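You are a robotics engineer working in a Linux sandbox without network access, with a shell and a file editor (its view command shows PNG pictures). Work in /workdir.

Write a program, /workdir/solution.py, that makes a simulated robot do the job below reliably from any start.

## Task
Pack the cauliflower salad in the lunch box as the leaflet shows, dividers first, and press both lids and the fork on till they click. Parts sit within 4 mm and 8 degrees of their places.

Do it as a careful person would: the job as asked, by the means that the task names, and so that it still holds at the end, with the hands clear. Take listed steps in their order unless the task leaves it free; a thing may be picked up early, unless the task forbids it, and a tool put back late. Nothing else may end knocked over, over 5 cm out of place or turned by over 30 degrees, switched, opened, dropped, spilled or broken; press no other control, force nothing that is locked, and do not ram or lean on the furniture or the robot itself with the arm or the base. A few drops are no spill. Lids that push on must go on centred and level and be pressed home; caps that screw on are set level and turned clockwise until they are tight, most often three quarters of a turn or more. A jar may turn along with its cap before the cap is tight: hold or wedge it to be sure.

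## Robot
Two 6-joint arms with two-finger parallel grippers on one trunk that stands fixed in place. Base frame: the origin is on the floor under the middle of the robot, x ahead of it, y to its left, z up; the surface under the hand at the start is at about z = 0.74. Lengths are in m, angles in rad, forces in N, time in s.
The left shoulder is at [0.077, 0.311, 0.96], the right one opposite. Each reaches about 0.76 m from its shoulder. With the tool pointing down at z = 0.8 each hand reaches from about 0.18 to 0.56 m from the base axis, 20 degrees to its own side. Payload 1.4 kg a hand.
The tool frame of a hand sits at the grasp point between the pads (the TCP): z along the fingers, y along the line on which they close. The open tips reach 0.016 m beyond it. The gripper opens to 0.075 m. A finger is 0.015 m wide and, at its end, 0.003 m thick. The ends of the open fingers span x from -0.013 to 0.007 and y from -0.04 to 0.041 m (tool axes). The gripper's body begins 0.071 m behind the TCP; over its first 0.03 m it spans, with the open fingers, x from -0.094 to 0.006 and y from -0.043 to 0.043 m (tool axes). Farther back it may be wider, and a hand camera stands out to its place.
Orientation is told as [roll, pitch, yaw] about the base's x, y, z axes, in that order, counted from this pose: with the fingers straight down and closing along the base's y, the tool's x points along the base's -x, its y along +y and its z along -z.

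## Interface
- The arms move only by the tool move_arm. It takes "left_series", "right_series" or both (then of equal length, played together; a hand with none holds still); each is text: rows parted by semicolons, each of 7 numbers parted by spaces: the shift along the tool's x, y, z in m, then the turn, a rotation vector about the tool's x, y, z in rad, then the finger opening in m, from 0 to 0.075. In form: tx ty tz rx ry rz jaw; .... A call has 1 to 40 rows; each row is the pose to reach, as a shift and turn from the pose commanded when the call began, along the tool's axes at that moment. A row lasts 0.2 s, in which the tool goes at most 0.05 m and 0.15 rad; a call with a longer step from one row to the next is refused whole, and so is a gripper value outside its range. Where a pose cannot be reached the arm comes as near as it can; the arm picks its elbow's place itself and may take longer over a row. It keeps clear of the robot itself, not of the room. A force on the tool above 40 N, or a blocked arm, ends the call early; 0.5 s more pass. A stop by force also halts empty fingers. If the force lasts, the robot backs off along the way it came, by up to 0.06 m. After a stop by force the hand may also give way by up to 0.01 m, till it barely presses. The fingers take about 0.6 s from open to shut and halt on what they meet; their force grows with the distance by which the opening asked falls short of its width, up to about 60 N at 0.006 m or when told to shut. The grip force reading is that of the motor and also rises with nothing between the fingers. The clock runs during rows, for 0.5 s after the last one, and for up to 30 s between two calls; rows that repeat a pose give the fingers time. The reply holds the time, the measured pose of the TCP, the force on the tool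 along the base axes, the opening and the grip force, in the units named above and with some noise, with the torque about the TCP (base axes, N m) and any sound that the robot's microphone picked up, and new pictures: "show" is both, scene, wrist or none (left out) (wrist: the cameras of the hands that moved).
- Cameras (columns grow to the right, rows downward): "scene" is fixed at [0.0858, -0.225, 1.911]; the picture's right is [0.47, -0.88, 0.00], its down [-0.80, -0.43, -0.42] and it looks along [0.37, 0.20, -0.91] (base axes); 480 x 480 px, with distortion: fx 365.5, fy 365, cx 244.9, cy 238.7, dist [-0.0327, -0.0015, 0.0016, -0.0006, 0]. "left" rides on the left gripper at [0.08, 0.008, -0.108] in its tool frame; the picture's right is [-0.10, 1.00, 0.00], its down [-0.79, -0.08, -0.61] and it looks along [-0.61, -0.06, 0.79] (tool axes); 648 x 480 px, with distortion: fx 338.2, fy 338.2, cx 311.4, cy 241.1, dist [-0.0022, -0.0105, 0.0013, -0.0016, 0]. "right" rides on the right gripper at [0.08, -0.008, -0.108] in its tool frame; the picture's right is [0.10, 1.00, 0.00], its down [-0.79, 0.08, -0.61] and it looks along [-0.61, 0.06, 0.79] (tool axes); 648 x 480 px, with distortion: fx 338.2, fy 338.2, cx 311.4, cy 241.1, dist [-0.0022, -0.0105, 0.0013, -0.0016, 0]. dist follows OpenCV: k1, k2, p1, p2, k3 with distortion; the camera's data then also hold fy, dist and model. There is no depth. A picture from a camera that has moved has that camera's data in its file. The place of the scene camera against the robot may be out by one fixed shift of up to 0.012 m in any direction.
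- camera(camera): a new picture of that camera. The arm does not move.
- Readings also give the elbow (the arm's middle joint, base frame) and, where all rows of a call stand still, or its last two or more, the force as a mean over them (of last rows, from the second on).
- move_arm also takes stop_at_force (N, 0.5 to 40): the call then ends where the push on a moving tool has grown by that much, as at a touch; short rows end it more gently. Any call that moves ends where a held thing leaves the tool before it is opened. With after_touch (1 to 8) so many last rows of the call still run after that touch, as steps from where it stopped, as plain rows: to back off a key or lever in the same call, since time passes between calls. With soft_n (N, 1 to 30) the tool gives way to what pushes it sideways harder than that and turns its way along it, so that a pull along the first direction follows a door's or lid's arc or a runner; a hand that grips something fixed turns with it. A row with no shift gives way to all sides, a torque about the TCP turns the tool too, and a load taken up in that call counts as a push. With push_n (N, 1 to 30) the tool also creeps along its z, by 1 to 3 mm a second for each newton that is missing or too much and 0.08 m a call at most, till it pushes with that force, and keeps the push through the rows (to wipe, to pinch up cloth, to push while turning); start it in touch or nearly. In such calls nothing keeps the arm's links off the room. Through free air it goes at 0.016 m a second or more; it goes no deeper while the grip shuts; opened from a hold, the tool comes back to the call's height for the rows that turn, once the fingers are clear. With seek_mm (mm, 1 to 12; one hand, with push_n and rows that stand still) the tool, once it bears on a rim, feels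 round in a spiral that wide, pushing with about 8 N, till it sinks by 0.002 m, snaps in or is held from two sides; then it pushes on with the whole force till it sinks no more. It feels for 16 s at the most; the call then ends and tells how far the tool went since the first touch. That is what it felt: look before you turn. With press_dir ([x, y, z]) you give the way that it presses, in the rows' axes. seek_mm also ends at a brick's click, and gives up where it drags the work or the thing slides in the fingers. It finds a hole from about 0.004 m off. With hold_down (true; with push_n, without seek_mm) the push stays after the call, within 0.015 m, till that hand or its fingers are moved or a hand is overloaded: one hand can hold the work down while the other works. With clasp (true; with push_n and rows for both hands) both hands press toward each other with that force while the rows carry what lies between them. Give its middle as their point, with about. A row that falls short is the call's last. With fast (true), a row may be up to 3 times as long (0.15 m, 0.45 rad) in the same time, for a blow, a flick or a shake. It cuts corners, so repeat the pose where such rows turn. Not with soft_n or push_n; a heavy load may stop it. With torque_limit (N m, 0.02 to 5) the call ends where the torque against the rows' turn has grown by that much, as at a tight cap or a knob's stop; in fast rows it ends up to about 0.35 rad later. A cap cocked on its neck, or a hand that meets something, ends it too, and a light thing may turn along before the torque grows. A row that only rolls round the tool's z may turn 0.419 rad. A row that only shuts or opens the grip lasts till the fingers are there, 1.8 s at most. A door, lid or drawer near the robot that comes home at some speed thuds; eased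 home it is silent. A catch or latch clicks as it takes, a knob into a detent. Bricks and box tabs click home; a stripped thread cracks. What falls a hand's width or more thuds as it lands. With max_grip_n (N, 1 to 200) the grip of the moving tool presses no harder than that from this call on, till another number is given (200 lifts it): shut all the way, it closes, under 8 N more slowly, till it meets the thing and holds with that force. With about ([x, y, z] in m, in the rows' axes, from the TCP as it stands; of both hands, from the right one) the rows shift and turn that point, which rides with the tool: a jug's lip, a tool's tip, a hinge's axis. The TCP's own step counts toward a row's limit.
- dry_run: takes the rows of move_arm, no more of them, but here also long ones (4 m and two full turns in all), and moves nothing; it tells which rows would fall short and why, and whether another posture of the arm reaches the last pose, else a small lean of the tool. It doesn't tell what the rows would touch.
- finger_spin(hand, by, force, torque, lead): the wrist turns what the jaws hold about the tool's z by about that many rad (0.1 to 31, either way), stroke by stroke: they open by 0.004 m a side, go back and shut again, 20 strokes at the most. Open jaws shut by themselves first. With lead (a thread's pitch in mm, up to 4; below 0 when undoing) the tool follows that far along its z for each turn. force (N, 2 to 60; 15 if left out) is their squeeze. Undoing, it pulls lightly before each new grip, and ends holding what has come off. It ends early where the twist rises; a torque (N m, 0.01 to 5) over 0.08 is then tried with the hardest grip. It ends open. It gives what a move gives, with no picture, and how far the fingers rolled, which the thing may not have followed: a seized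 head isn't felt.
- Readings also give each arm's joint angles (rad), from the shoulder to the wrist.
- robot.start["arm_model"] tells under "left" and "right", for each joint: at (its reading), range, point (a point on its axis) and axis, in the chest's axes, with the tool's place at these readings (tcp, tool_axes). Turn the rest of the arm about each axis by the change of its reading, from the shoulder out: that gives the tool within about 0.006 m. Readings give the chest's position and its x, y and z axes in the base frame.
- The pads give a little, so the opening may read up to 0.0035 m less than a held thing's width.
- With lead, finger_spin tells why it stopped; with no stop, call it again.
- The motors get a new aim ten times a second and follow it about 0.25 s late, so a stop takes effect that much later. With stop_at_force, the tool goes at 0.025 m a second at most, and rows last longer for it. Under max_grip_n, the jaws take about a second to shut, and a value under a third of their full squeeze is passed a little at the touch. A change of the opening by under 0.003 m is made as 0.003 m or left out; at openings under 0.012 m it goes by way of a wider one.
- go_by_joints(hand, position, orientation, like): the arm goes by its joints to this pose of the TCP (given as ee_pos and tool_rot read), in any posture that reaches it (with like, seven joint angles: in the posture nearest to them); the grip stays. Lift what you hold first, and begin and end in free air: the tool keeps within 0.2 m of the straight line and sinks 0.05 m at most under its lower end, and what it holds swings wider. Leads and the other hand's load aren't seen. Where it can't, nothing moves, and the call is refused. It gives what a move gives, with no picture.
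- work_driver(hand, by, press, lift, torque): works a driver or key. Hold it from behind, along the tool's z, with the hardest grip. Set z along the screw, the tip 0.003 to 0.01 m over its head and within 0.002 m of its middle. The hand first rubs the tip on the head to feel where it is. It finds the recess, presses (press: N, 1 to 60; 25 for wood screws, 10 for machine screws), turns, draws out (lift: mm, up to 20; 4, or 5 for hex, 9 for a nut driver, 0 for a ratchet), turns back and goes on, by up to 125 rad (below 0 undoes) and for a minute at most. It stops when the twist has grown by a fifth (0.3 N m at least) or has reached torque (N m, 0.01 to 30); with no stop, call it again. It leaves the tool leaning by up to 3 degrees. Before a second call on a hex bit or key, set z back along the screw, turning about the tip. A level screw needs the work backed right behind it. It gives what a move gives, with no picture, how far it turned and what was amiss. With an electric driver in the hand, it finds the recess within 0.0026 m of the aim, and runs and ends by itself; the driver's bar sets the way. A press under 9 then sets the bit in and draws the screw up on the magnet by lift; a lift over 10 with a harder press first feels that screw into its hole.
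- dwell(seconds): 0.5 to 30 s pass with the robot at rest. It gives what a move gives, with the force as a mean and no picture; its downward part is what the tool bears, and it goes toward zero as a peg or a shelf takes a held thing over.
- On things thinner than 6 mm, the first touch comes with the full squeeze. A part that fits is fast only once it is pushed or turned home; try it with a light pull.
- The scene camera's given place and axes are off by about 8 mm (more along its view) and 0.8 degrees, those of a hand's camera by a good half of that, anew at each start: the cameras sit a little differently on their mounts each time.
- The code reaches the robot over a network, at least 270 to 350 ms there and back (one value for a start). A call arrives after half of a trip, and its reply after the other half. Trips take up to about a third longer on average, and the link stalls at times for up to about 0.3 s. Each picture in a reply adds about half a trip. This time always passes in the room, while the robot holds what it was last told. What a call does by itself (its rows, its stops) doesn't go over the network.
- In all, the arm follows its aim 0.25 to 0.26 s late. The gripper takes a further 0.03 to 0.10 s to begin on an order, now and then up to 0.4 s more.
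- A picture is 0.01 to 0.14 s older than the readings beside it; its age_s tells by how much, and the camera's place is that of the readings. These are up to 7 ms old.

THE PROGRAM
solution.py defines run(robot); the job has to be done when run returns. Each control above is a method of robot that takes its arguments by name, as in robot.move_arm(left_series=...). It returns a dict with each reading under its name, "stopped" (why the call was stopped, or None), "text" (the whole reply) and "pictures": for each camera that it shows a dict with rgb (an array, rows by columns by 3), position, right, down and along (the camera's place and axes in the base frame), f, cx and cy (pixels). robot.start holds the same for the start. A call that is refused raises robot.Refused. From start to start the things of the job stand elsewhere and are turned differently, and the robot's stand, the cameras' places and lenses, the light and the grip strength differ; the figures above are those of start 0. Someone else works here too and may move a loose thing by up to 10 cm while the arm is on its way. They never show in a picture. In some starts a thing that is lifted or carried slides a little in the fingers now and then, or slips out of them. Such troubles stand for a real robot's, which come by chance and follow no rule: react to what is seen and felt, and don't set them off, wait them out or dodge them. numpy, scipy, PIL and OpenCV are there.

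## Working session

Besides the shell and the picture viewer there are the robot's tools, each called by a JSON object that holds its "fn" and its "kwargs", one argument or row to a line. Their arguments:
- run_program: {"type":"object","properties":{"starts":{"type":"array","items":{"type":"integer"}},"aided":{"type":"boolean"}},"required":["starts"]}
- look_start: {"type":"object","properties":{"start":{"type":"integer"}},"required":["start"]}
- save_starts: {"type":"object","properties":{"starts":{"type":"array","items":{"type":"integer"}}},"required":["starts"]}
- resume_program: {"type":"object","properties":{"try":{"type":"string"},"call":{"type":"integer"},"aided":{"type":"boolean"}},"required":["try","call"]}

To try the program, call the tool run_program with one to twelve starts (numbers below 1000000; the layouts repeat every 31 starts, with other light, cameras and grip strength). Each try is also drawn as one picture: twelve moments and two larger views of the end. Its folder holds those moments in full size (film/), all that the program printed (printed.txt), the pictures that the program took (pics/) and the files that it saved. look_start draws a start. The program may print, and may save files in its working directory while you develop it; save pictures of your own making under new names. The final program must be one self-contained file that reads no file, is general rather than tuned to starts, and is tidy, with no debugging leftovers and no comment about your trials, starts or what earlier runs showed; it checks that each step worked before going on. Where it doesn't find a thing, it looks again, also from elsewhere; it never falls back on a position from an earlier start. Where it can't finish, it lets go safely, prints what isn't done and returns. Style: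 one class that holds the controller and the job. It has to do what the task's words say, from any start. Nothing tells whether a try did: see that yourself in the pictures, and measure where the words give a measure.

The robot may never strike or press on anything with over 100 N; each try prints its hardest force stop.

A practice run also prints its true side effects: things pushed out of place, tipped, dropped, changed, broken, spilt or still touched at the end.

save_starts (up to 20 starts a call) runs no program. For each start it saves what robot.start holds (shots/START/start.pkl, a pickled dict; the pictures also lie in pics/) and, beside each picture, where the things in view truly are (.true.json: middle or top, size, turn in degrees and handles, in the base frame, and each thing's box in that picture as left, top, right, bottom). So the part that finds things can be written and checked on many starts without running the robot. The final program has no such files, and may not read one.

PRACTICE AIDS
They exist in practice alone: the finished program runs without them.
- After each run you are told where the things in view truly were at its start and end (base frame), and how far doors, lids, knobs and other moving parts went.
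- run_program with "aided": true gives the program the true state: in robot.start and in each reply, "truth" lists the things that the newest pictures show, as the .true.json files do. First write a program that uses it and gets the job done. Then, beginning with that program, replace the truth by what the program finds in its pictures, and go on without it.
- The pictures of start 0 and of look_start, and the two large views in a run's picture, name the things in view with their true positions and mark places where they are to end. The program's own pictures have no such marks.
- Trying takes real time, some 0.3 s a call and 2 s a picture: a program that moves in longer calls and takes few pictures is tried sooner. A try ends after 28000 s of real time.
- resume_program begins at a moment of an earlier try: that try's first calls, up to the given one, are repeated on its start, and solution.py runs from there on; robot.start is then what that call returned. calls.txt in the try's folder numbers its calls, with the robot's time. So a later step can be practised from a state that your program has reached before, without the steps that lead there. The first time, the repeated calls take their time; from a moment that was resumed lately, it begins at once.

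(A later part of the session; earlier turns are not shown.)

```bash
cd /workdir/dev && wc -l src/*.py && cat src/f_plan.py
```

```text
   308 src/a_base.py
   309 src/b_pics.py
   243 src/c_things.py
   417 src/d_ctrl.py
   219 src/e_find.py
   367 src/f_plan.py
   163 src/g_job.py
  2026 total

    # ------------------------------------------------------------------------------ planning

    def seat(self, kind, index):
        """The pose that a thing is to have in the end. The pot's lid goes where the pot stands."""
        pose = self.box @ kind.places[index]
        if kind is POT_LID:
            pose[:2, 3] = apply(self.of_kind(POT)[0].pose, POT.height * UP[None])[0, :2]
        return pose

    def appraise(self, arm, tools, jaw, blocks):
        """What it costs to work at each tool pose with this opening; infinite where it cannot be done,
        and more where the work has failed before."""
        room = np.minimum(self.reach(arm, tools), self.reach(arm, raised(tools, HOVER)))
        cost, ok = np.full(room.shape, np.inf), (room > 0) & (np.abs(tools[..., 2, 1]) < 0.9)
        free = np.concatenate([self.clearance(arm, batch, hand_points(jaw), blocks, 0.007)
                               for batch in np.array_split(tools[ok], 1 + ok.sum() // 1000)])
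        slant = np.arccos(np.clip(-tools[ok][:, 2, 2], -1, 1))
        cost[ok] = (np.where(free > -0.001, ((0.007 - free) / 0.004) ** 2, np.inf) + ramp(room[ok], 0.2, 0)
                    + 1.5 * np.maximum(slant - 0.35, 0)
                    + 4 * ramp(slant, 0.55, 0.95) * self.in_box(tools[ok][:, :3, 3]))
        for tool in self.shunned:
            alike = ramp((tools[..., :3, :3] * tool[:3, :3]).sum((-1, -2)), 2.4, 2.9)
            cost += alike * (length(tools[..., :3, 3] - tool[:3, 3]) < 0.015)
        return cost

    def cheapest(self, arm, thing, pose, grips, give=NO_SLACK, shove=NO_SLACK):
        """For each grip the least cost of having a thing at a pose, and the shove, turn and slack that
        give it. A steep slack is only for a thing that was taken lying at least as steep."""
        turns = frame(about(2, np.array(thing.kind.turns)))
        variants = (shove.poses[:, None, None] @ turns[:, None] @ give.poses).reshape(-1, 4, 4)
        extra = (shove.cost[:, None] + np.tile(give.cost, len(turns))).reshape(-1, 1)
        extra = np.where(variants[:, 2, 2:3] < np.minimum(0.6, -grips[:, 2, 2] - 0.05), np.inf, extra)
        blocks = thickened(self.obstacles(thing), apply(pose, UP[None] * thing.kind.height / 2)[0])
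        cost = self.appraise(arm, (pose @ variants)[:, None] @ grips, thing.kind.width + 0.004, blocks) + extra
        return cost.min(0), variants[cost.argmin(0)]

    def leeway(self, thing, index):
        """How the fingers may move a thing that is hard to get at as they take it: in the box they
        shove it toward its place, and on the lid they roll the fork."""
        if index is None or not self.in_box(middle_of(thing)):
            return NO_SLACK
        if thing.kind is FORK:
            return FORK.slacks[0]
        way = unit((self.seat(thing.kind, index)[:3, 3] - middle_of(thing)) * (1, 1, 0)) @ thing.pose[:3, :3]
        return Record(poses=frame(pos=np.outer(thing.kind.shoves, way)), cost=500 * np.array(thing.kind.shoves))

    def spots(self, thing, count=8):
        """Free and level places on the table for a thing: first those that both arms reach best, and
        last those where the work has failed before."""
        low, high = self.board[:2, 3] + TABLE_LOW + 0.015, self.board[:2, 3] + TABLE_HIGH - 0.015
        yaws = np.arange(4) * np.pi / 2 if len(thing.kind.turns) <= 2 else [0]
        x, y, yaw = grid(np.arange(low[0], high[0], 0.02), np.arange(-0.4, 0.4, 0.02), yaws).T
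        poses = frame(about(2, yaw), np.c_[x, y, 0 * x + TABLE + 0.01])
        points = apply(poses, thing.kind.edges * (1, 1, 0))
        height, step = self.ground(points)
        blocks = [block for block in self.obstacles(thing) if block.half[2] > BOARD.half[2] or block.half[0] < 0.1]
        room = nearest(points, blocks + [solid(self.box, BOX_SIZE)], 0.05).min(1)
        usable = ((points[..., :2] > low) & (points[..., :2] < high)).all((1, 2)) & (room > 0.012)
        usable &= (np.ptp(height, axis=1) == 0) & (step.min(1) > 0.006)
        poses[:, 2, 3] = height[:, 0]
        rank = np.max([length(poses[:, :3, 3] - shoulder) for shoulder in SHOULDER.values()], 0) - 2 * room
        for tool in self.shunned:
            rank += 0.1 * (length(poses[:, :2, 3] - tool[:2, 3]) < 0.045)
        chosen = []
        for i in np.nonzero(usable)[0][np.argsort(rank[usable])]:
            if all(np.hypot(x[i] - x[j], y[i] - y[j]) > 0.05 or yaw[i] != yaw[j] for j in chosen):
                chosen.append(i)
            if len(chosen) == count * len(yaws):
                break
        return poses[chosen]

    def plan(self, thing, index):
        """The cheapest first leg toward a place in the box: straight there, or to a spot on the table
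        from which either hand takes the thing anew. With no place given, a leg to such a spot.
        None if there is no way."""
        kind = thing.kind
        ways = kind.fallen_holds if kind.fallen_holds and has_fallen(thing) else kind.holds
        grips, own = ways.poses, ways.cost
        takes = [self.cheapest(arm, thing, thing.pose, grips, shove=self.leeway(thing, index)) for arm in self.arms]
        leaves = [0 * own if index is None else
                  self.cheapest(arm, thing, self.seat(kind, index), grips, kind.slacks[index])[0] for arm in self.arms]

        def legs(spot, ends, rest):
            for arm, (take, turns), end in zip(self.arms, takes, ends):
                i = np.argmin(own + take + end)
                yield Record(arm=arm, hold=grips[i], turn=turns[i], spot=spot, cost=own[i] + take[i] + end[i] + rest)

        best = min(legs(None, leaves, np.inf if index is None else 0), key=lambda leg: leg.cost)
        least = RELAY + min((own + take).min() for take, _ in takes) + min((own + leave).min() for leave in leaves)
        for spot in self.spots(thing) if kind is not DIVIDER else ():
            if best.cost > least + 0.1:
                there = [self.cheapest(arm, thing, spot, grips, kind.table_slack)[0] for arm in self.arms]
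                rest = RELAY + min((own + self.cheapest(arm, thing, spot, grips)[0] + leave).min()
                                   for arm, leave in zip(self.arms, leaves))
                best = min(best, *legs(spot, there, rest), key=lambda leg: leg.cost)
        return best if np.isfinite(best.cost) else None

    def opening(self, thing, tool, width):
        """The opening that leaves the fingers as clear of the thing as of all that they open toward."""
        jaws = np.minimum(width + np.arange(0.004, 0.025, 0.001), OPEN)
        blocks = thickened(self.obstacles(thing), tool[:3, 3])
        points = apply(tool, np.array([hand_points(jaw) for jaw in jaws]))
        gaps = np.minimum(points[..., 2] - TABLE, nearest(points, blocks, 0.05))
        nearing = gaps < gaps[0] - 0.04 * (jaws - jaws[0])[:, None]
        return jaws[np.argmax(np.minimum((jaws - width) / 2, np.where(nearing, gaps, np.inf).min(1)))]

    # ------------------------------------------------------------------------------ taking and leaving

    def line_up(self, arm, goal, entry, lever):
        """Sinks to the entry height over a pose of the tool, a little aside if that is clearer of the
        rims on the way. Tells whether it got there."""
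        asides = frame(pos=grid(*[np.linspace(-0.004, 0.004, 5)] * 2, [0]))
        ways = asides[:, None] @ self.above(arm, goal, np.linspace(entry, max(entry, 0.04), 5))
        room = self.clearance(arm, ways, self.bulk(arm), thickened(self.obstacles(arm.held), goal[:3, 3]), 0.008)
        aside = asides[np.argmin(((0.008 - room) ** 2).sum(1) + 0.5 * length(asides[:, :3, 3]) ** 2)]
        for height in [height for height in (0.058, 0.035) if height > entry + 0.005] + [entry]:
            stage = aside @ self.above(arm, goal, height)
            self.creep(arm, stage, lever)
        if self.held_up(arm, stage) and self.creep(arm, stage, lever) and self.held_up(arm, stage):
            return False
        self.settle(arm, self.above(arm, goal, entry), lever)
        return True

    def lower(self, arm, goal, heights, lever):
        """Sinks through these heights over a pose unless it is held up. Tells how far above the pose the tool ends."""
        for stage in self.above(arm, goal, heights):
            self.creep(arm, stage, lever, free=False)
            if length(offset(self.tool(arm), stage)[:3]) > 0.0025:
                self.creep(arm, stage, lever, free=False)
            if self.tool(arm)[2, 3] > stage[2, 3] + 0.006:
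                break
        return self.tool(arm)[2, 3] - goal[2, 3]

    def pick(self, thing, leg):
        """Takes a thing up as planned. Tells whether it is in the hand."""
        arm, kind = leg.arm, thing.kind
        planned = thing.pose @ leg.turn @ leg.hold
        if not self.travel(arm, self.above(arm, planned, HOVER)):
            return False
        view = self.look(arm)
        if self.in_box(middle_of(thing)):
            self.follow_box(view)
        thing.sure = self.confirm(thing, [view])
        goal = thing.pose @ leg.turn @ leg.hold
        if not thing.sure or length(offset(goal, planned)[:3]) > 0.012 or self.reach(arm, goal) < -0.015:
            return False
        jaw = self.opening(thing, goal, kind.width)
        self.set_jaw(arm, jaw)
        down = self.line_up(arm, goal, 0.02, 0.04) and self.lower(arm, goal, (0.01, 0), 0.04) < 0.005
        if down:
            self.set_jaw(arm, 0, max_grip_n=kind.squeeze)
        if not down or abs(arm.width - kind.width) > 0.006:
            self.set_jaw(arm, jaw)
            self.rise(arm)
            thing.sure = False
            return False
        # The fingers centre the thing between them and turn it square to them.
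        meant, thing.pose = inverse(leg.hold), thing.pose @ leg.turn
        miss = offset(inverse(self.tool(arm)) @ thing.pose, meant) * (1, 0, 1, 0, 1, 0)
        arm.held, arm.grip = thing, inverse(moved(meant, miss))
        if kind is DIVIDER and not self.in_box(middle_of(thing)):
            self.room = self.room + carried(thing.pose, [RACK])
        self.rise(arm)
        return arm.held is not None

    def check_grip(self, arm, view):
        """Corrects where the held thing sits in the fingers. If it has swung round between them,
        that counts as a slip."""
        thing, tool, best = arm.held, self.tool(arm), None
        for swing in (0, 0.2, -0.2, 0.4, -0.4) if thing.kind is POT_LID else (0,):
            guess = tool @ frame(about(1, swing), PAD) @ frame(pos=-PAD) @ inverse(arm.grip)
            spread = [0.003, 0.0007, 0.003, 0.005, 0.03, 0.005]
            found = fit([view], guess, thing.kind.held_parts, spread, (20, 12, 6, 4), axes=tool[:3, :3])
            found.score = found.share * float(ramp(found.seen, 0.1, 0.3)) - 0.15 * bool(swing)
            best = found if best is None or found.score > best.score else best
        self.last_grip = best
        if best.score > 0.25:
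            arm.slipped |= length(offset(best.pose @ arm.grip, tool)[3:]) > 0.15
            arm.grip = inverse(best.pose) @ tool
        thing.pose = tool @ inverse(arm.grip)

    def put(self, arm, spot, index):
        """Sets the held thing down on a spot, or else at its place. Tells whether it did."""
        thing, kind, doubt = arm.held, arm.held.kind, True
        for _ in range(4):
            target, give = (self.seat(kind, index), kind.slacks[index]) if spot is None else (spot, kind.table_slack)
            cost, (variant,) = self.cheapest(arm, thing, target, arm.grip[None], give)
            planned = target @ variant @ arm.grip
            there = np.isfinite(cost[0]) and self.travel(arm, raised(planned, HOVER))
            if not np.isfinite(cost[0]) or not arm.held:
                return False
            if not there:
                self.shunned.append(planned)
                continue
            view = self.look(arm)
            self.check_grip(arm, view)
            if spot is None:
                if not self.follow_box(view) and doubt:
                    doubt = False
                    self.recover_box(self.other(arm))
                    if not arm.held:
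                        return False
                    continue
                target = self.seat(kind, index)
            if length(offset(target @ variant @ arm.grip, planned) * (1, 1, 1, 0.1, 0.1, 0.1)) < 0.012:
                return self.set_down(arm, target, variant, index if spot is None else None)
        return False

    def aim_over(self, arm, index, variant, lever, recheck):
        """Lines the held thing up over its place by sight."""
        thing, kind = arm.held, arm.held.kind
        for _ in range(3):
            view = self.look(arm)
            if recheck:
                self.check_grip(arm, view)
            seen, wanted = self.follow_box(view), raised(self.seat(kind, index) @ variant, kind.descent[0])
            miss = length((apply(thing.pose, kind.edges) - apply(wanted, kind.edges))[:, :2]).mean()
            if miss < 0.001 or not self.settle(arm, wanted @ arm.grip, lever) or not seen or arm.slipped:
                break

    def set_down(self, arm, target, variant, index):
        """Lowers the held thing and lets it go. If it is held up over its place, it is lifted and offered anew."""
        thing, kind = arm.held, arm.held.kind
        lever = length(apply(inverse(arm.grip), kind.edges)).max()
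        nudges = kind.nudges if index is not None else [(0, 0)]
        for tries, nudge in enumerate(nudges):
            pose = shift(*nudge, 0 if index is None else kind.rest) @ variant
            goal = target @ pose @ arm.grip
            if tries:
                tool = self.tool(arm)
                self.creep(arm, raised(tool, goal[2, 3] + kind.descent[0] + 0.003 - tool[2, 3]), lever, free=False)
            elif not self.line_up(arm, goal, kind.descent[0], lever):
                break
            if not arm.slipped and index is not None:
                self.aim_over(arm, index, pose, lever, tries > 0 or kind is DIVIDER)
                target = self.seat(kind, index)
                goal = target @ pose @ arm.grip
            short = 1 if arm.slipped else self.lower(arm, goal, kind.descent[1:], lever)
            if index is not None and not self.clicked and short < 0.011 and (short > 0.003 or kind.free):
                self.settle(arm, goal, lever, free=False)
                short = self.tool(arm)[2, 3] - goal[2, 3]
            home = short < (0.003 if kind.press and tries < len(nudges) - 1 else 0.005)
            if kind is FORK and index is not None:      # it would roll over on the lip of its clip
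                home &= abs((self.tool(arm) - goal)[:3, 3] @ target[:3, 1]) < 0.002
            if home and kind is POT_LID and index is not None and not arm.slipped and not self.clicked:
                self.check_grip(arm, self.look(arm))
                home = length((self.tool(arm) - goal)[:2, 3]) < 0.005
            if arm.slipped:
                break
            if home or self.clicked:
                self.release(arm)
                thing.pose = target @ level(0, 0, 0, yaw_of(variant))
                return True
        self.shunned.append(goal)
        self.rise(arm, max(target[2, 3] + HOVER - thing.pose[2, 3], 0.03) if arm.held else HOVER)
        return False

    def release(self, arm):
        """Opens the fingers, wider if the thing is tilted and needs room to right itself, and lifts them."""
        thing, tool, arm.held = arm.held, self.tool(arm), None
        width = max(arm.width + 0.001, thing.kind.width - 0.001)
        swing = 1.5 * thing.kind.height * abs(thing.pose[:2, 2] @ tool[:2, 1])
        self.set_jaw(arm, self.opening(thing, tool, width + swing))
        if arm.width < arm.jaw - 0.001:     # the fingers are wedged between walls, and would lift the box
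            self.set_jaw(arm, (width + arm.width) / 2)
        self.rise(arm, plumb=abs(tool[2, 1]) < 0.3)

    def set_aside(self, arm):
        """Leaves the held thing on a free spot of the table."""
        thing = arm.held
        for spot in self.spots(thing, 20):
            if not arm.held or self.put(arm, spot, None):
                break
        thing.sure = False

    def let_go(self, arm):
        """Frees the hand: on a free spot if there is one, else on whatever is below it."""
        self.set_aside(arm)
        if arm.held:
            start = self.tool(arm)
            path = line(start, raised(start, TABLE - arm.held.pose[2, 3]), step=0.005)
            self.drive(arm, path[np.logical_and.accumulate(self.reach(arm, path) > -0.02)], stop_at_force=12)
        if arm.held:
            self.release(arm)

    def side_strokes(self, thing, index):
        """Paths on which the backs of the shut fingers push a thing toward its place, and their cost."""
        way, gap = PUSHES[:, :3, 1], (self.seat(thing.kind, index) - thing.pose)[:3, 3] * (1, 1, 0)
        along = way @ gap
        side, miss = np.sign(along), length(gap - along[:, None] * way)
        stops = np.array([-0.004 * side, 0.4 * along, along, -0.001 * side]) - side * (thing.kind.width / 2 + 0.005)
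        return frame(pos=top_of(thing) + stops[..., None] * way) @ PUSHES, np.where(miss < 0.0025, 1000 * miss, np.inf)

    def top_strokes(self, thing, index):
        """Paths on which a fingertip on top of a thing draws it into the open, or toward its place if it
        could not be taken there either, and their cost. One that may roll is touched behind its top."""
        ways = ring(0.028, 0)[::5] @ self.box[:3, :3].T
        room = nearest(middle_of(thing) + ways, self.obstacles(thing), 0.05)
        way, rolls, pose = ways[room.argmax()], thing.kind is FLORET or has_fallen(thing), thing.pose
        thing.pose = frame(pos=0.7 * way) @ pose
        helps = room.max() > 0.015 and (rolls or self.plan(thing, index))
        thing.pose = pose
        if not helps:
            gap = (self.seat(thing.kind, index) - pose)[:3, 3] * (1, 1, 0)
            way = gap + 0.006 * unit(gap)       # the soft arm loses that much of a stroke
        touches = top_of(thing) + np.outer((-0.007,) if rolls else (0, 0.01, -0.01), unit(way))
        paths = frame(pos=np.array([touches, touches + (1 + 0.25 * rolls) * way]))[:, :, None] @ PUSHES
        cost = 2 * (1 - np.abs(PUSHES[:, :3, 1] @ unit(way))) + 100 * length(touches - touches[0])[:, None]
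        return paths.reshape(2, -1, 4, 4), np.inf if rolls and not helps else cost.ravel()

    def slide(self, thing, index, strokes):
        """Slides a thing over the box's floor on the best of these strokes. Tells whether there was one."""
        paths, extra = strokes(thing, index)
        blocks = thickened(self.obstacles(thing), middle_of(thing))
        costs = [2 * self.appraise(arm, paths, 0, blocks).max(0) + extra for arm in self.arms]
        side, best = np.unravel_index(np.argmin(costs), np.shape(costs))
        arm = self.arms[side]
        if not np.isfinite(costs[side][best]) or not self.travel(arm, raised(paths[0, best], HOVER)):
            return False
        self.set_jaw(arm, 0)
        view = self.look(arm)
        if self.follow_box(view) and self.confirm(thing, [view]):
            start, *stops = strokes(thing, index)[0][:, best]
            if self.line_up(arm, start, 0.02, 0.04) and self.lower(arm, start, (0.01, 0), 0.04) < 0.018:
                for stop in stops:
                    self.creep(arm, stop, 0.04, free=False)
                thing.pose = frame(pos=(self.tool(arm) - start)[:3, 3] * (1, 1, 0)) @ thing.pose
            self.rise(arm)
        thing.sure, thing.tries = False, thing.tries + 1
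        return True

    def press(self, thing):
        """Presses on a thing with the fingertips, harder and harder, till it clicks."""
        jaw, point = thing.kind.press
        heading, lean = grid((0, np.pi) if jaw else ROUND, np.arange(-0.2, 0.92, 0.05)).T
        tips = np.c_[np.where(lean > 0, 0.007, -0.005), 0 * lean, 0.016 + 0 * lean]
        holds = frame(attitude(heading, lean), point) @ frame(pos=-tips)
        costs = []
        for arm in self.arms:
            tools = thing.pose @ holds
            room = np.minimum(self.reach(arm, tools), self.reach(arm, raised(tools, HOVER)))
            free = self.clearance(arm, tools, hand_points(jaw), self.obstacles(thing), 0.01)
            cost = ramp(room, 0.4, 0) + np.abs(lean - 0.1) - 50 * free
            costs.append(np.where((room > 0.05) & (free > 0), cost, np.inf))
        side, best = np.unravel_index(np.argmin(costs), np.shape(costs))
        arm = self.arms[side]
        if not np.isfinite(costs[side][best]) or not self.travel(arm, raised(thing.pose @ holds[best], HOVER)):
            return
        self.set_jaw(arm, jaw)
        view = self.look(arm)
        self.follow_box(view)
        if not self.confirm(thing, [view], 0.03) or self.misplacement(thing, thing.place) > 1.2:
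            return
        goal = raised(level(*thing.pose[:3, 3], yaw_of(thing.pose)) @ holds[best], -0.002)
        self.line_up(arm, goal, 0.012, 0.03)
        self.lower(arm, goal, (0,), 0.03)
        tip = apply(forward(arm.side, arm.q), tips[best][None])[0]
        rest, per_newton = arm.aim, -jacobian(arm.side, arm.q, tip)[2] / JOINT_STIFFNESS
        for force in range(4, 40, 3):
            stopped = self.play(arm, [rest + force * per_newton] * 3, jaw)
            self.last_force = force
            if stopped or self.clicked or arm.force[2] > 33:
                break
        if not stopped:
            self.play(arm, [rest + force * per_newton / 2, rest, rest], jaw)
        self.rise(arm)
```

```bash
cd /workdir/dev && cat src/d_ctrl.py
```

```text
class Packer:
    """Drives the two arms and does the job."""

    def __init__(self, robot):
        self.robot = robot
        self.arms = [self.new_arm(side, robot.start) for side in ("left", "right")]
        self.left, self.right = self.arms
        self.box = None
        self.board = None
        self.room = ROBOT_BODY
        self.things = []
        self.refuted = []
        self.shunned = []
        self.sightings = []
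        self.clicked = False

    # ------------------------------------------------------------------------------ moving

    @staticmethod
    def new_arm(side, reply):
        q, picture = read_joints(side, reply), reply["pictures"][side]
        axes = Rotation.from_matrix(np.c_[picture["right"], picture["down"], picture["along"]]).as_matrix()
        return Record(side=side, q=q, aim=q.copy(), lag=FRICTION_LAG.copy(), jaw=OPEN, width=OPEN, force=np.zeros(3),
                      mount=inverse(forward(side, q)) @ frame(axes, picture["position"]),
                      errors=USUAL_ERRORS.copy(), tips=None, greys=[],
                      parked=False, held=None, grip=None, slipped=False)

    def other(self, arm):
        return self.left if arm is self.right else self.right

    @staticmethod
    def tool(arm):
        return true_tool(arm.side, arm.errors, arm.q)

    @staticmethod
    def joints(arm, tools):
        """The joint readings at which the tool truly has these poses."""
        q = backward(arm.side, inverse(stand_error(arm.side, arm.errors)) @ tools)
        return q - joint_errors(arm.errors, q - arm.errors[:6])

    def reach(self, arm, tools):
        """How far each pose keeps the joints from their limits; negative where it is out of reach."""
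        q = self.joints(arm, tools)
        room = np.minimum(q + FRICTION_LAG[0] - JOINT_LOW, JOINT_HIGH - q - FRICTION_LAG[1])
        return np.nan_to_num(room.min(-1), nan=-1.0) - 0.02

    def play(self, arm, aims, jaws, **options):
        """Sends commanded joint angles as rows and takes in the reply. Tells why it stopped, if it did."""
        rows, last = [], arm.aim
        for aim, jaw in zip(aims, np.broadcast_to(jaws, len(aims))):
            step = offset(forward(arm.side, aim), forward(arm.side, last))
            count = int(max(length(step[:3]) / 0.045, length(step[3:]) / 0.135)) + 1
            rows += [(last + (aim - last) * k / count, jaw) for k in range(1, count + 1)]
            last = aim
        for first in range(0, len(rows), 40):
            batch = rows[first:first + 40]
            steps = inverse(forward(arm.side, arm.aim)) @ forward(arm.side, np.array([aim for aim, _ in batch]))
            numbers = np.c_[offset(steps, np.eye(4)), [jaw for _, jaw in batch]]
            series = "; ".join(" ".join(f"{n:.6f}" for n in row) for row in numbers)
            reply = self.robot.move_arm(**{arm.side + "_series": series}, **options)
            arm.aim, arm.jaw = batch[-1]
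            self.take_in(arm, reply)
            if reply["stopped"]:        # a stop also makes the idle arm's measured pose its commanded one
                self.other(arm).aim = read_joints(self.other(arm).side, reply)
            if reply["stopped"] or "out of reach" in reply["text"]:
                self.hold_still(arm)
                return reply["stopped"] or "out of reach"
        return None

    def hold_still(self, arm):
        """After a call that fell short, makes the arm's present pose, or one a little higher, the commanded one."""
        for back in (0, 0.02, 0.06):
            arm.aim = np.clip(arm.motor - (0, back, 0, 0, 0, 0), JOINT_LOW + 0.01 + back, JOINT_HIGH - 0.01 - back)
            pose = forward(arm.side, arm.aim)
            heading, lean, roll = angles_of(pose).tolist()
            try:
                self.robot.go_by_joints(hand=arm.side, position=pose[:3, 3].tolist(),
                                        orientation=[roll, -lean, heading])
                break
            except self.robot.Refused:
                arm.aim = arm.motor
        self.take_in(arm, self.robot.dwell(seconds=0.5))

    def take_in(self, arm, reply):
        arm.motor = read_joints(arm.side, reply)
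        arm.q = np.clip(arm.q, arm.motor - BACKLASH, arm.motor + BACKLASH)
        arm.width = reply[arm.side + "_gripper_width"]
        arm.force = np.array(reply.get(arm.side + "_mean force", reply[arm.side + "_ft_force"]))
        sounds = [row for row in reply["text"].split("\n") if row.startswith("heard")]
        self.clicked |= any("click" in sound or "snap" in sound for sound in sounds)
        if arm.held:
            pose = arm.held.pose = self.tool(arm) @ inverse(arm.grip)
            if arm.width < 0.4 * arm.held.kind.width:
                landing = min(pose[2, 3], TABLE + BOX_SIZE[2] * self.in_box(pose[:3, 3]))
                arm.held.pose = level(*pose[:2, 3], landing, yaw_of(pose))
                arm.held.sure, arm.held, arm.slipped = False, None, True

    def follow(self, arm, goals, **options):
        """Moves through joint angles, leading each joint by the lag that its friction causes."""
        aims, anchor, way, run = [], arm.q, np.zeros(6), np.zeros(6)
        lead = np.clip(arm.aim - arm.q, *(0.8 * arm.lag))
        for goal in goals:
            step = np.where(np.abs(goal - anchor) > 0.0006, goal - anchor, 0)
            run = np.where(step * way < 0, 0, run) + step
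            way = np.where(step == 0, way, np.sign(step))
            wanted = np.where(way == 0, lead, np.where(way > 0, arm.lag[1], arm.lag[0]))
            if not aims and np.abs(wanted - lead).max() > 0.01:
                aims.append(anchor + 0.1 * lead + 0.9 * wanted)
            lead, anchor = wanted, anchor + step
            aims.append(anchor + lead)
        stopped = self.play(arm, aims + aims[-1:] * 2, arm.jaw, **options)
        if not stopped:
            arm.q = np.where(np.abs(run) > 0.015, arm.motor - way * BACKLASH, arm.q)
        return stopped

    def drive(self, arm, path, **options):
        return self.follow(arm, self.joints(arm, path), **options)

    def fine_step(self, arm, goal, lever):
        """The best change of the joints toward a pose. A joint sticks and slips in a very small
        step, so each one either stays or makes a fair step, and the others make up for it."""
        full = np.nan_to_num(self.joints(arm, goal) - arm.q) * (self.reach(arm, goal) > -0.1)
        rows = jacobian(arm.side, arm.q + full / 2) * np.array([1, 1, 0.6, lever, lever, lever])[:, None]
        best, best_cost = np.zeros(6), length(rows @ full)
        for moving in grid(*[(0, 1)] * 6)[1:].astype(bool):
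            step = np.zeros(6)
            step[moving] = np.linalg.lstsq(rows[:, moving], rows @ full, rcond=None)[0]
            scatter = np.where(np.abs(step) < 0.015, 0.003, 0.0015) * moving
            cost = np.hypot(length(rows @ (full - step)), np.linalg.norm(rows * scatter))
            if cost < best_cost and np.abs(step[moving]).min() > 0.004:
                best, best_cost = step, cost
        return best

    def creep(self, arm, goal, lever=0.07, free=True, **options):
        """A short, exact move at a steady pace; lever weighs turns against shifts. In free air it
        also learns the joints' lags. Tells whether anything was left to do; after a slip nothing is."""
        step = self.fine_step(arm, goal, lever)
        if arm.slipped or not step.any():
            return False
        count = int(np.abs(step).max() / 0.014) + 1
        stopped = self.follow(arm, arm.q + step * np.arange(1, count + 1)[:, None] / count, **options)
        if free and not stopped and not self.held_up(arm, goal):
            for joint in np.nonzero(step)[0]:
                way, gain = int(step[joint] > 0), 0.6 if abs(step[joint]) > 0.015 else 0.25
                arm.lag[way, joint] += gain * np.clip(arm.aim[joint] - arm.q[joint] - arm.lag[way, joint], -0.01, 0.01)
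            arm.lag = FRICTION_LAG * np.clip(arm.lag / FRICTION_LAG, 0.4, 2.0)
        return True

    def held_up(self, arm, goal):
        """Whether the tool has stayed higher above a pose than the joints' friction can explain."""
        return self.tool(arm)[2, 3] > goal[2, 3] + 0.009

    def settle(self, arm, goal, lever=0.07, free=True):
        """Creeps till the tool is as near to the pose as it gets. Tells whether it moved at all."""
        steps = 0
        while steps < 4 and self.creep(arm, goal, lever, free):
            steps += 1
        return steps > 0

    def set_jaw(self, arm, jaw, **options):
        self.play(arm, [arm.aim] * 3, np.clip(jaw, 0, OPEN), **options)

    # ------------------------------------------------------------------------------ keeping clear

    def solids(self, skip, shape):
        return [block for thing in self.things if thing is not skip
                for block in carried(thing.pose, getattr(thing.kind, shape))]

    def obstacles(self, skip=None):
        box = [] if self.box is None else carried(self.box, BOX_WALLS + BOX_RIBS)
        return self.room + box + self.solids(skip, "bodies")

    def screens(self, skip=None):
        return self.room + carried(self.box, BOX_WALLS + BOX_RIBS + BOX_SOCKETS) + self.solids(skip, "screens")

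    @staticmethod
    def clearance(arm, tools, points, blocks, most=0.05):
        """For each tool pose the least distance of the wrist and of these points of the hand from
        the table and the solids. What is far from the fingers is less surely placed."""
        motor = wrist_motor(arm.side, tools)
        world = np.concatenate([apply(tools, points), motor], -2)
        doubt = np.r_[0.004 * ramp(-points[:, 2], 0.03, 0.06), np.full(motor.shape[-2], 0.007)]
        least = np.minimum(world[..., 2] - TABLE, nearest(world, blocks, most + 0.007))
        return np.minimum((least - doubt).min(-1), most)

    @staticmethod
    def bulk(arm):
        """Points on the hand and its load, in the tool frame."""
        points = hand_points(max(arm.width, 0.02))
        return np.vstack([points, apply(inverse(arm.grip), arm.held.kind.edges)]) if arm.held else points

    def stretch(self, arm, start, end):
        """Tool poses from start to end: on a line, or by the joints where that is out of reach
        and nothing can spill."""
        step, turn = (0.02, 0.07) if arm.held else (0.03, 0.09)
        path, (a, b) = line(start, end, step, turn), self.joints(arm, np.array([start, end]))
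        may_tilt = not (arm.held and arm.held.kind.spills)
        if self.reach(arm, path).min() < -0.015 and np.isfinite(b - a).all() and may_tilt:
            share = eased(max(len(path) / 1.25, np.abs(b - a).max() / turn))
            return true_tool(arm.side, arm.errors, a + share * (b - a))
        return path

    def route(self, arm, goal, margin):
        """Tool poses to the goal that keep the hand and its load clear, by way of two corners if need be."""
        start, points, blocks = self.tool(arm), self.bulk(arm), self.obstacles(arm.held)
        ends = np.array([start, goal])
        spare = self.clearance(arm, ends, points, blocks) - 0.002
        detours = [[]]
        for back, rise in sorted(grid([0, 0.04, 0.08, 0.13, 0.2], [0, 0.03, 0.07]), key=length)[1:]:
            top, front = max(start[2, 3], goal[2, 3]) + rise, max(start[0, 3], goal[0, 3]) - back
            corners = [frame(end[:3, :3], (min(end[0, 3], front), end[1, 3], top)) for end in (start, goal)]
            detours += [corners, corners[:1], corners[1:]]
        best, best_room = None, -np.inf
        for corners in detours:
            stops = [start] + corners + [goal]
            path = np.vstack([self.stretch(arm, a, b) for a, b in zip(stops, stops[1:])])
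            jump = np.abs(np.diff(self.joints(arm, path), axis=0)).max(initial=0)
            if self.reach(arm, path).min() < -0.015 or jump > 0.35:
                continue
            room = self.clearance(arm, path, points, blocks, margin + 0.005)
            need = np.minimum(margin, (spare + 0.15 * length(path[:, None, :3, 3] - ends[:, :3, 3])).min(1))
            if (room >= need).all():
                return path
            if (room >= np.minimum(need, need / 2)).all() and (room - need).min() > best_room:
                best, best_room = path, (room - need).min()
        return best

    def travel(self, arm, goal, margin=0.015):
        """Goes to a pose through free air, by way of the arm's own side if need be, and with the other
        arm out of the way. Tells whether it got there."""
        self.park(self.other(arm))
        path = self.route(arm, goal, margin)
        if path is None and not arm.parked:
            self.park(arm)
            path = self.route(arm, goal, margin)
        arm.parked = arm.slipped = False
        return path is not None and not self.drive(arm, path)

    def park(self, arm):
        """Takes the arm back to its side; a load stays level."""
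        sign = 1 if arm is self.left else -1
        for _ in range(3):
            if not arm.parked:
                lean, roll = angles_of(self.tool(arm))[1:] if arm.held else (0.25, 0.0)
                path = self.route(arm, frame(attitude(sign * 0.5, lean, roll), (0.31, sign * 0.46, 0.98)), 0.03)
                if path is None:
                    self.rise(arm, 0.03)
                else:
                    arm.parked = not self.drive(arm, path)

    @staticmethod
    def above(arm, tool, height, plumb=False):
        """Poses at these heights over a pose of the tool. Unless the way is to be plumb, empty fingers
        first slide in their own plane, past what is between them."""
        across = tool[:3, 1]
        slant = np.zeros(3) if arm.held or plumb else across * (1, 1, 0) * across[2] / (across[2] ** 2 - 1)
        return frame(pos=np.multiply.outer(height, UP) + np.multiply.outer(np.minimum(height, 0.025), slant)) @ tool

    def rise(self, arm, height=HOVER, plumb=False):
        start = self.tool(arm)
        path = self.above(arm, start, line(start, raised(start, height), step=0.008)[:, 2, 3] - start[2, 3], plumb)
        path = path[np.logical_and.accumulate(self.reach(arm, path) > -0.02)]
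        return len(path) > 0 and not self.drive(arm, path)

    # ------------------------------------------------------------------------------ looking

    def look(self, arm):
        """A picture from the arm's camera, with its colours balanced on the gripper's grey."""
        picture = self.robot.camera(camera=arm.side)["pictures"][arm.side]
        view = Record(arm=arm, q=arm.q, pose=self.camera_pose(arm, arm.errors, arm.q), colours={},
                      image=picture["rgb"].astype(np.float32), centre=np.array([picture["cx"], picture["cy"]]),
                      focal=np.array([picture["f"], picture.get("fy", picture["f"])]),
                      dist=np.array(picture.get("dist", np.zeros(5))))
        gripper = gripper_mask(view, true_mount(arm.mount, arm.errors), arm.width)
        view.gripper = np.float32(cv2.dilate(gripper, disc(10 if arm.tips is None else 2)))
        if len(arm.greys) < 20:
            arm.greys.append(grey_of(view.image[cv2.erode(gripper, disc(20)) > 0]))
        gain = GRIPPER_GREY / np.mean(arm.greys, 0)
        view.ceiling = 255 * gain.min()
        view.image = np.float32(np.minimum(view.image * gain, view.ceiling))
        return view

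    @staticmethod
    def camera_pose(arm, errors, q):
        return true_tool(arm.side, errors, q) @ true_mount(arm.mount, errors)

    def viewpoints(self, arm, target, ranges, margin, rolls=(0.0,), depression=0.33):
        """Free tool poses from which the target shows in the part of the picture that the gripper leaves free."""
        bearing = np.arctan2(*(target - SHOULDER[arm.side])[1::-1])
        headings, leans = bearing + np.arange(-1.2, 1.21, 0.2), np.arange(-0.15, 0.8, 0.15)
        heading, lean, roll, far = grid(headings, leans, rolls, ranges).T
        mount = true_mount(arm.mount, arm.errors)
        aim = mount[:3, 3] + far[:, None] * (mount[:3, :3] @ unit(np.array([0, -depression, 1])))
        rot = attitude(heading, lean, roll)
        tools = frame(rot, target - np.einsum("nij,nj->ni", rot, aim))
        tools = tools[self.reach(arm, tools) > 0.03]
        return tools[self.clearance(arm, tools, hand_points(OPEN), self.obstacles(), margin + 0.01) > margin]

    def look_at(self, arm, target, far, lean, turn, margin=0.02):
        """Takes a picture of a place from about that far, with about that lean and turn of the hand."""
        tools = self.viewpoints(arm, target, far * np.array([1, 1.15, 1.35]), margin)
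        heading = turn + 0.7 * np.arctan2(*(target - SHOULDER[arm.side])[1::-1])
        cost = [length((angles_of(tool)[:2] - (heading, lean)) * (0.5, 1))
                + 4 * abs(length((tool @ arm.mount)[:3, 3] - target) - far) for tool in tools]
        for index in np.argsort(cost)[:6]:
            if self.travel(arm, tools[index], margin):
                return self.look(arm)
        return None

    # ------------------------------------------------------------------------------ calibration

    def find_box(self, view):
        """The box by this view alone. At first sight its rings have to show which way round it stands."""
        best = None
        for guess in box_guesses(view):
            for turn in (0, np.pi) if self.box is None else (np.pi * (self.box[0, 0] < 0),):
                found = self.fit_box(view, guess @ level(0, 0, 0, turn))
                rings = fit([view], found.pose, BOX_RINGS, [1e-4] * 6, (3,))
                if found.seen > 0.4 and found.share > (best.share if best else 0.75):
                    best = found if self.box is not None or rings.share > 0.7 and rings.visible > 12 else best
            if best and best.share > 0.87:
                break
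        return best

    @staticmethod
    def fit_box(view, guess):
        spread = [0.02] * 3 + [0.07] * 3
        rough = fit([view], guess, [BOX_SHELL], spread, (60, 40, 25, 12, 6)).pose
        return fit([view], rough, [BOX_SHELL] + BOX_RINGS, spread, (5, 3, 3))

    def add_sighting(self, view, found):
        """Keeps where a camera saw the box, weighted by the fit and by the play of the joints. One
        that disagrees with the others shows that the box was moved, or else is thrown away."""
        play = jacobian(view.arm.side, view.q, found.pose[:3, 3]) * 0.0014
        weight = np.linalg.cholesky(np.linalg.inv(2 * np.linalg.inv(found.information) + play @ play.T)).T
        stay = self.sightings[-1].stay if self.sightings else 0
        sighting = Record(view=view, box=inverse(view.pose) @ found.pose, weight=weight, stay=stay, guess=found.pose)
        before = [arm.errors for arm in self.arms], self.box
        self.sightings.append(sighting)
        for _ in self.sightings[-2:]:
            if self.solve_errors() < 6:
                return True
            (self.left.errors, self.right.errors), self.box = before
            sighting.stay += 1
        self.sightings.pop()
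        return False

    def solve_errors(self):
        """Finds the arms' errors that agree with all sightings of the box, which may have been moved
        between stays, and with the fingertips' places in the pictures. Tells the last misfit."""
        size = len(USUAL_ERRORS)
        firsts = {sighting.stay: sighting.guess for sighting in self.sightings}

        def misfits(x):
            out, stays = [], x[2 * size:].reshape(-1, 3)
            boxes = frame(about(2, stays[:, 2]), np.c_[stays[:, :2], np.full(len(stays), TABLE)])
            for arm, errors in zip(self.arms, x[:2 * size].reshape(2, -1)):
                own = [s for s in self.sightings if s.view.arm is arm]
                out.append((errors - USUAL_ERRORS) / ERROR_SPREAD)
                if own:
                    cameras = self.camera_pose(arm, errors, np.array([s.view.q for s in own]))
                    gaps = offset(cameras @ np.array([s.box for s in own]), boxes[[s.stay for s in own]])
                    for sighting, gap in zip(own, gaps):
                        sighting.misfit = sighting.weight @ gap
                        out.append(sighting.misfit)
                if arm.tips is not None:
                    tips = (FINGERTIP + (0, OPEN / 2, 0)) * np.array([[1, -1, 1], [1, 1, 1]])
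                    pixels = lens(own[0].view, apply(inverse(true_mount(arm.mount, errors)), tips))
                    out.append((pixels - arm.tips).ravel() / 0.4)
            return np.concatenate(out)

        start = np.r_[self.left.errors, self.right.errors, np.ravel([(*p[:2, 3], yaw_of(p)) for p in firsts.values()])]
        result = least_squares(misfits, start, loss="soft_l1", f_scale=3, x_scale=0.01, ftol=1e-4, max_nfev=25)
        self.left.errors, self.right.errors = result.x[:2 * size].reshape(2, -1)
        self.box = level(*result.x[-3:-1], TABLE, result.x[-1])
        for sighting in self.sightings:
            sighting.view.pose = self.camera_pose(sighting.view.arm, sighting.view.arm.errors, sighting.view.q)
        return np.abs(self.sightings[-1].misfit).max()

    def calibrate(self, arm, count=12):
        """Looks at the box from postures that differ as much as they can."""
        visited, views = [], []
        for _ in range(count + 6):
            margin = 0.06 if len(views) < 2 else 0.03
            tools = self.viewpoints(arm, self.box[:3, 3] + 0.025 * UP, (0.23, 0.27, 0.32), margin,
                                    (-0.45, -0.2, 0, 0.2, 0.45))
            q = self.joints(arm, tools)
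            spread = length(q[:, None] - np.array(visited)).min(1) if views else -length(q - np.median(q, 0))
            if visited and not views:
                spread[length(q[:, None] - np.array(visited)).min(1) < 0.3] = -np.inf
            visited.append(q[spread.argmax()])
            if not self.travel(arm, tools[spread.argmax()], margin):
                continue
            view = self.look(arm)
            found = self.fit_box(view, self.box)
            if found.share < 0.75 or found.seen < 0.4:
                found = self.find_box(view)
            if found and self.add_sighting(view, found):
                views.append(view)
            if len(views) == count:
                break
        arm.tips = fingertip_pixels(views)
        self.solve_errors()

    def locate_box(self):
        """First sight of the box, and a cautious guess at the leaflet behind it."""
        for y, lean in grid((-0.06, 0.06, -0.2), (0.3, 0.5, 0.12)):
            self.travel(self.right, frame(attitude(0.2, lean), (0.37, y, 1.0)))
            view = self.look(self.right)
            found = self.find_box(view)
            if found and self.add_sighting(view, found):
                (x, y), self.sightings = self.box[:2, 3], []
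                self.room = ROBOT_BODY + [solid(frame(about(1, 0.15), (x + 0.15, y, TABLE)), (0.1, 2.0, 0.6)),
                                          solid(shift(x, y, TABLE), (1.0, 2.0, 0.05))]
                return
        raise RuntimeError("the lunch box was not found")
```

```bash
cd /workdir/dev && cat sol_offer.py | tail -150; cat mk.sh; cat ed.py
```

```text
import sys; sys.path.insert(0,'/workdir/dev')
from devrun import *
class Offer(Dev):
    def say(s,*a): print(s.robot.n,*a,file=open('offers.txt','a'))
    def check_grip(s,arm,view): return Packer.check_grip(s,arm,view)
    def arc(s,arm,tool,rise):
        q=s.joints(arm,tool);q[1]+=rise/jacobian(arm.side,q)[2,1]
        return true_tool(arm.side,arm.errors,q)
    def set_down(s,arm,target,variant,index):
        thing,kind=arm.held,arm.held.kind
        lever=length(apply(inverse(arm.grip),kind.edges)).max()
        for k in range(18):
            name='FGH'[k%3]
            entry=lambda: raised(s.seat(kind,index)@variant@arm.grip,.043)
            s.creep(arm,s.arc(arm,entry(),.014),lever)
            for _ in range(3):
                view=s.look(arm);s.check_grip(arm,view);s.follow_box(view)
                wanted=s.arc(arm,entry(),np.clip(s.tool(arm)[2,3]-entry()[2,3],.01,.022))
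                miss=length((apply(thing.pose,kind.edges)-apply(wanted@inverse(arm.grip),kind.edges))[:,:2]).mean()
                if miss<.001 or not s.settle(arm,wanted,lever): break
            goal=s.seat(kind,index)@variant@arm.grip;rad=unit((goal[:3,3]-SHOULDER[arm.side])*(1,1,0))
            e0=offset(s.arc(arm,s.tool(arm),entry()[2,3]-s.tool(arm)[2,3]),entry());z0=s.tool(arm)[2,3]-goal[2,3];r0=s.rel(thing);q0=arm.q.copy()
            end=arm.q.copy();end[1]+=(.033-z0)/jacobian(arm.side,arm.q)[2,1]
            if name in 'FH': arm_aim=arm.q+arm.lag.mean(0)
            else: arm_aim=arm.q+np.clip(arm.aim-arm.q,*(0.8*arm.lag))
            count=int((end-arm.q)[1]/(.007 if name=='H' else .014))+1
            aims=[arm_aim.copy() for _ in range(count+3)]
            for i,a in enumerate(aims): a[1]=arm.q[1]+arm.lag[1,1]+(end-arm.q)[1]*min(i/count,1)
            s.play(arm,aims,arm.jaw)
            e=offset(s.tool(arm),goal)
            s.say('OFFER',name,'OK' if e[2]<.0372 else 'NO','el%.2f'%arm.q[2],'from %.1f/%.1f p%.1f@%d'%(e0[:3]@rad*1e3,np.cross(rad,e0[:3])[2]*1e3,np.degrees(e0[4]),z0*1e3),'to %.1f@%d'%(e[:3]@rad*1e3,e[2]*1e3),'dq',np.round((arm.q-q0)*1e3).tolist(),r0.split(' t')[-1],'Fz',arm.force.round(0)[2])
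            tool=s.tool(arm)
            s.creep(arm,s.arc(arm,tool,.07-e[2]),lever,free=False)
            if not arm.held or s.reach(arm,goal)<0.0: break
        raise Over
def run(robot):
    s=Offer(Rec(robot))
    try: s.work()
    except Over: s.say('END')
#!/bin/bash
cd /workdir/dev; cat src/*.py > job.py
def sub(path,old,new,count=1):
    s=open(path).read();assert s.count(old)>=1,(path,old);open(path,'w').write(s.replace(old,new,count))
def between(path,a,b,new):
    s=open(path).read();i=s.index(a);j=s.index(b,i+1) if b else len(s);open(path,'w').write(s[:i]+new+s[j:])
A,B,C,D,E,F,G=['/workdir/dev/src/'+n+'.py' for n in('a_base','b_pics','c_things','d_ctrl','e_find','f_plan','g_job')]
```

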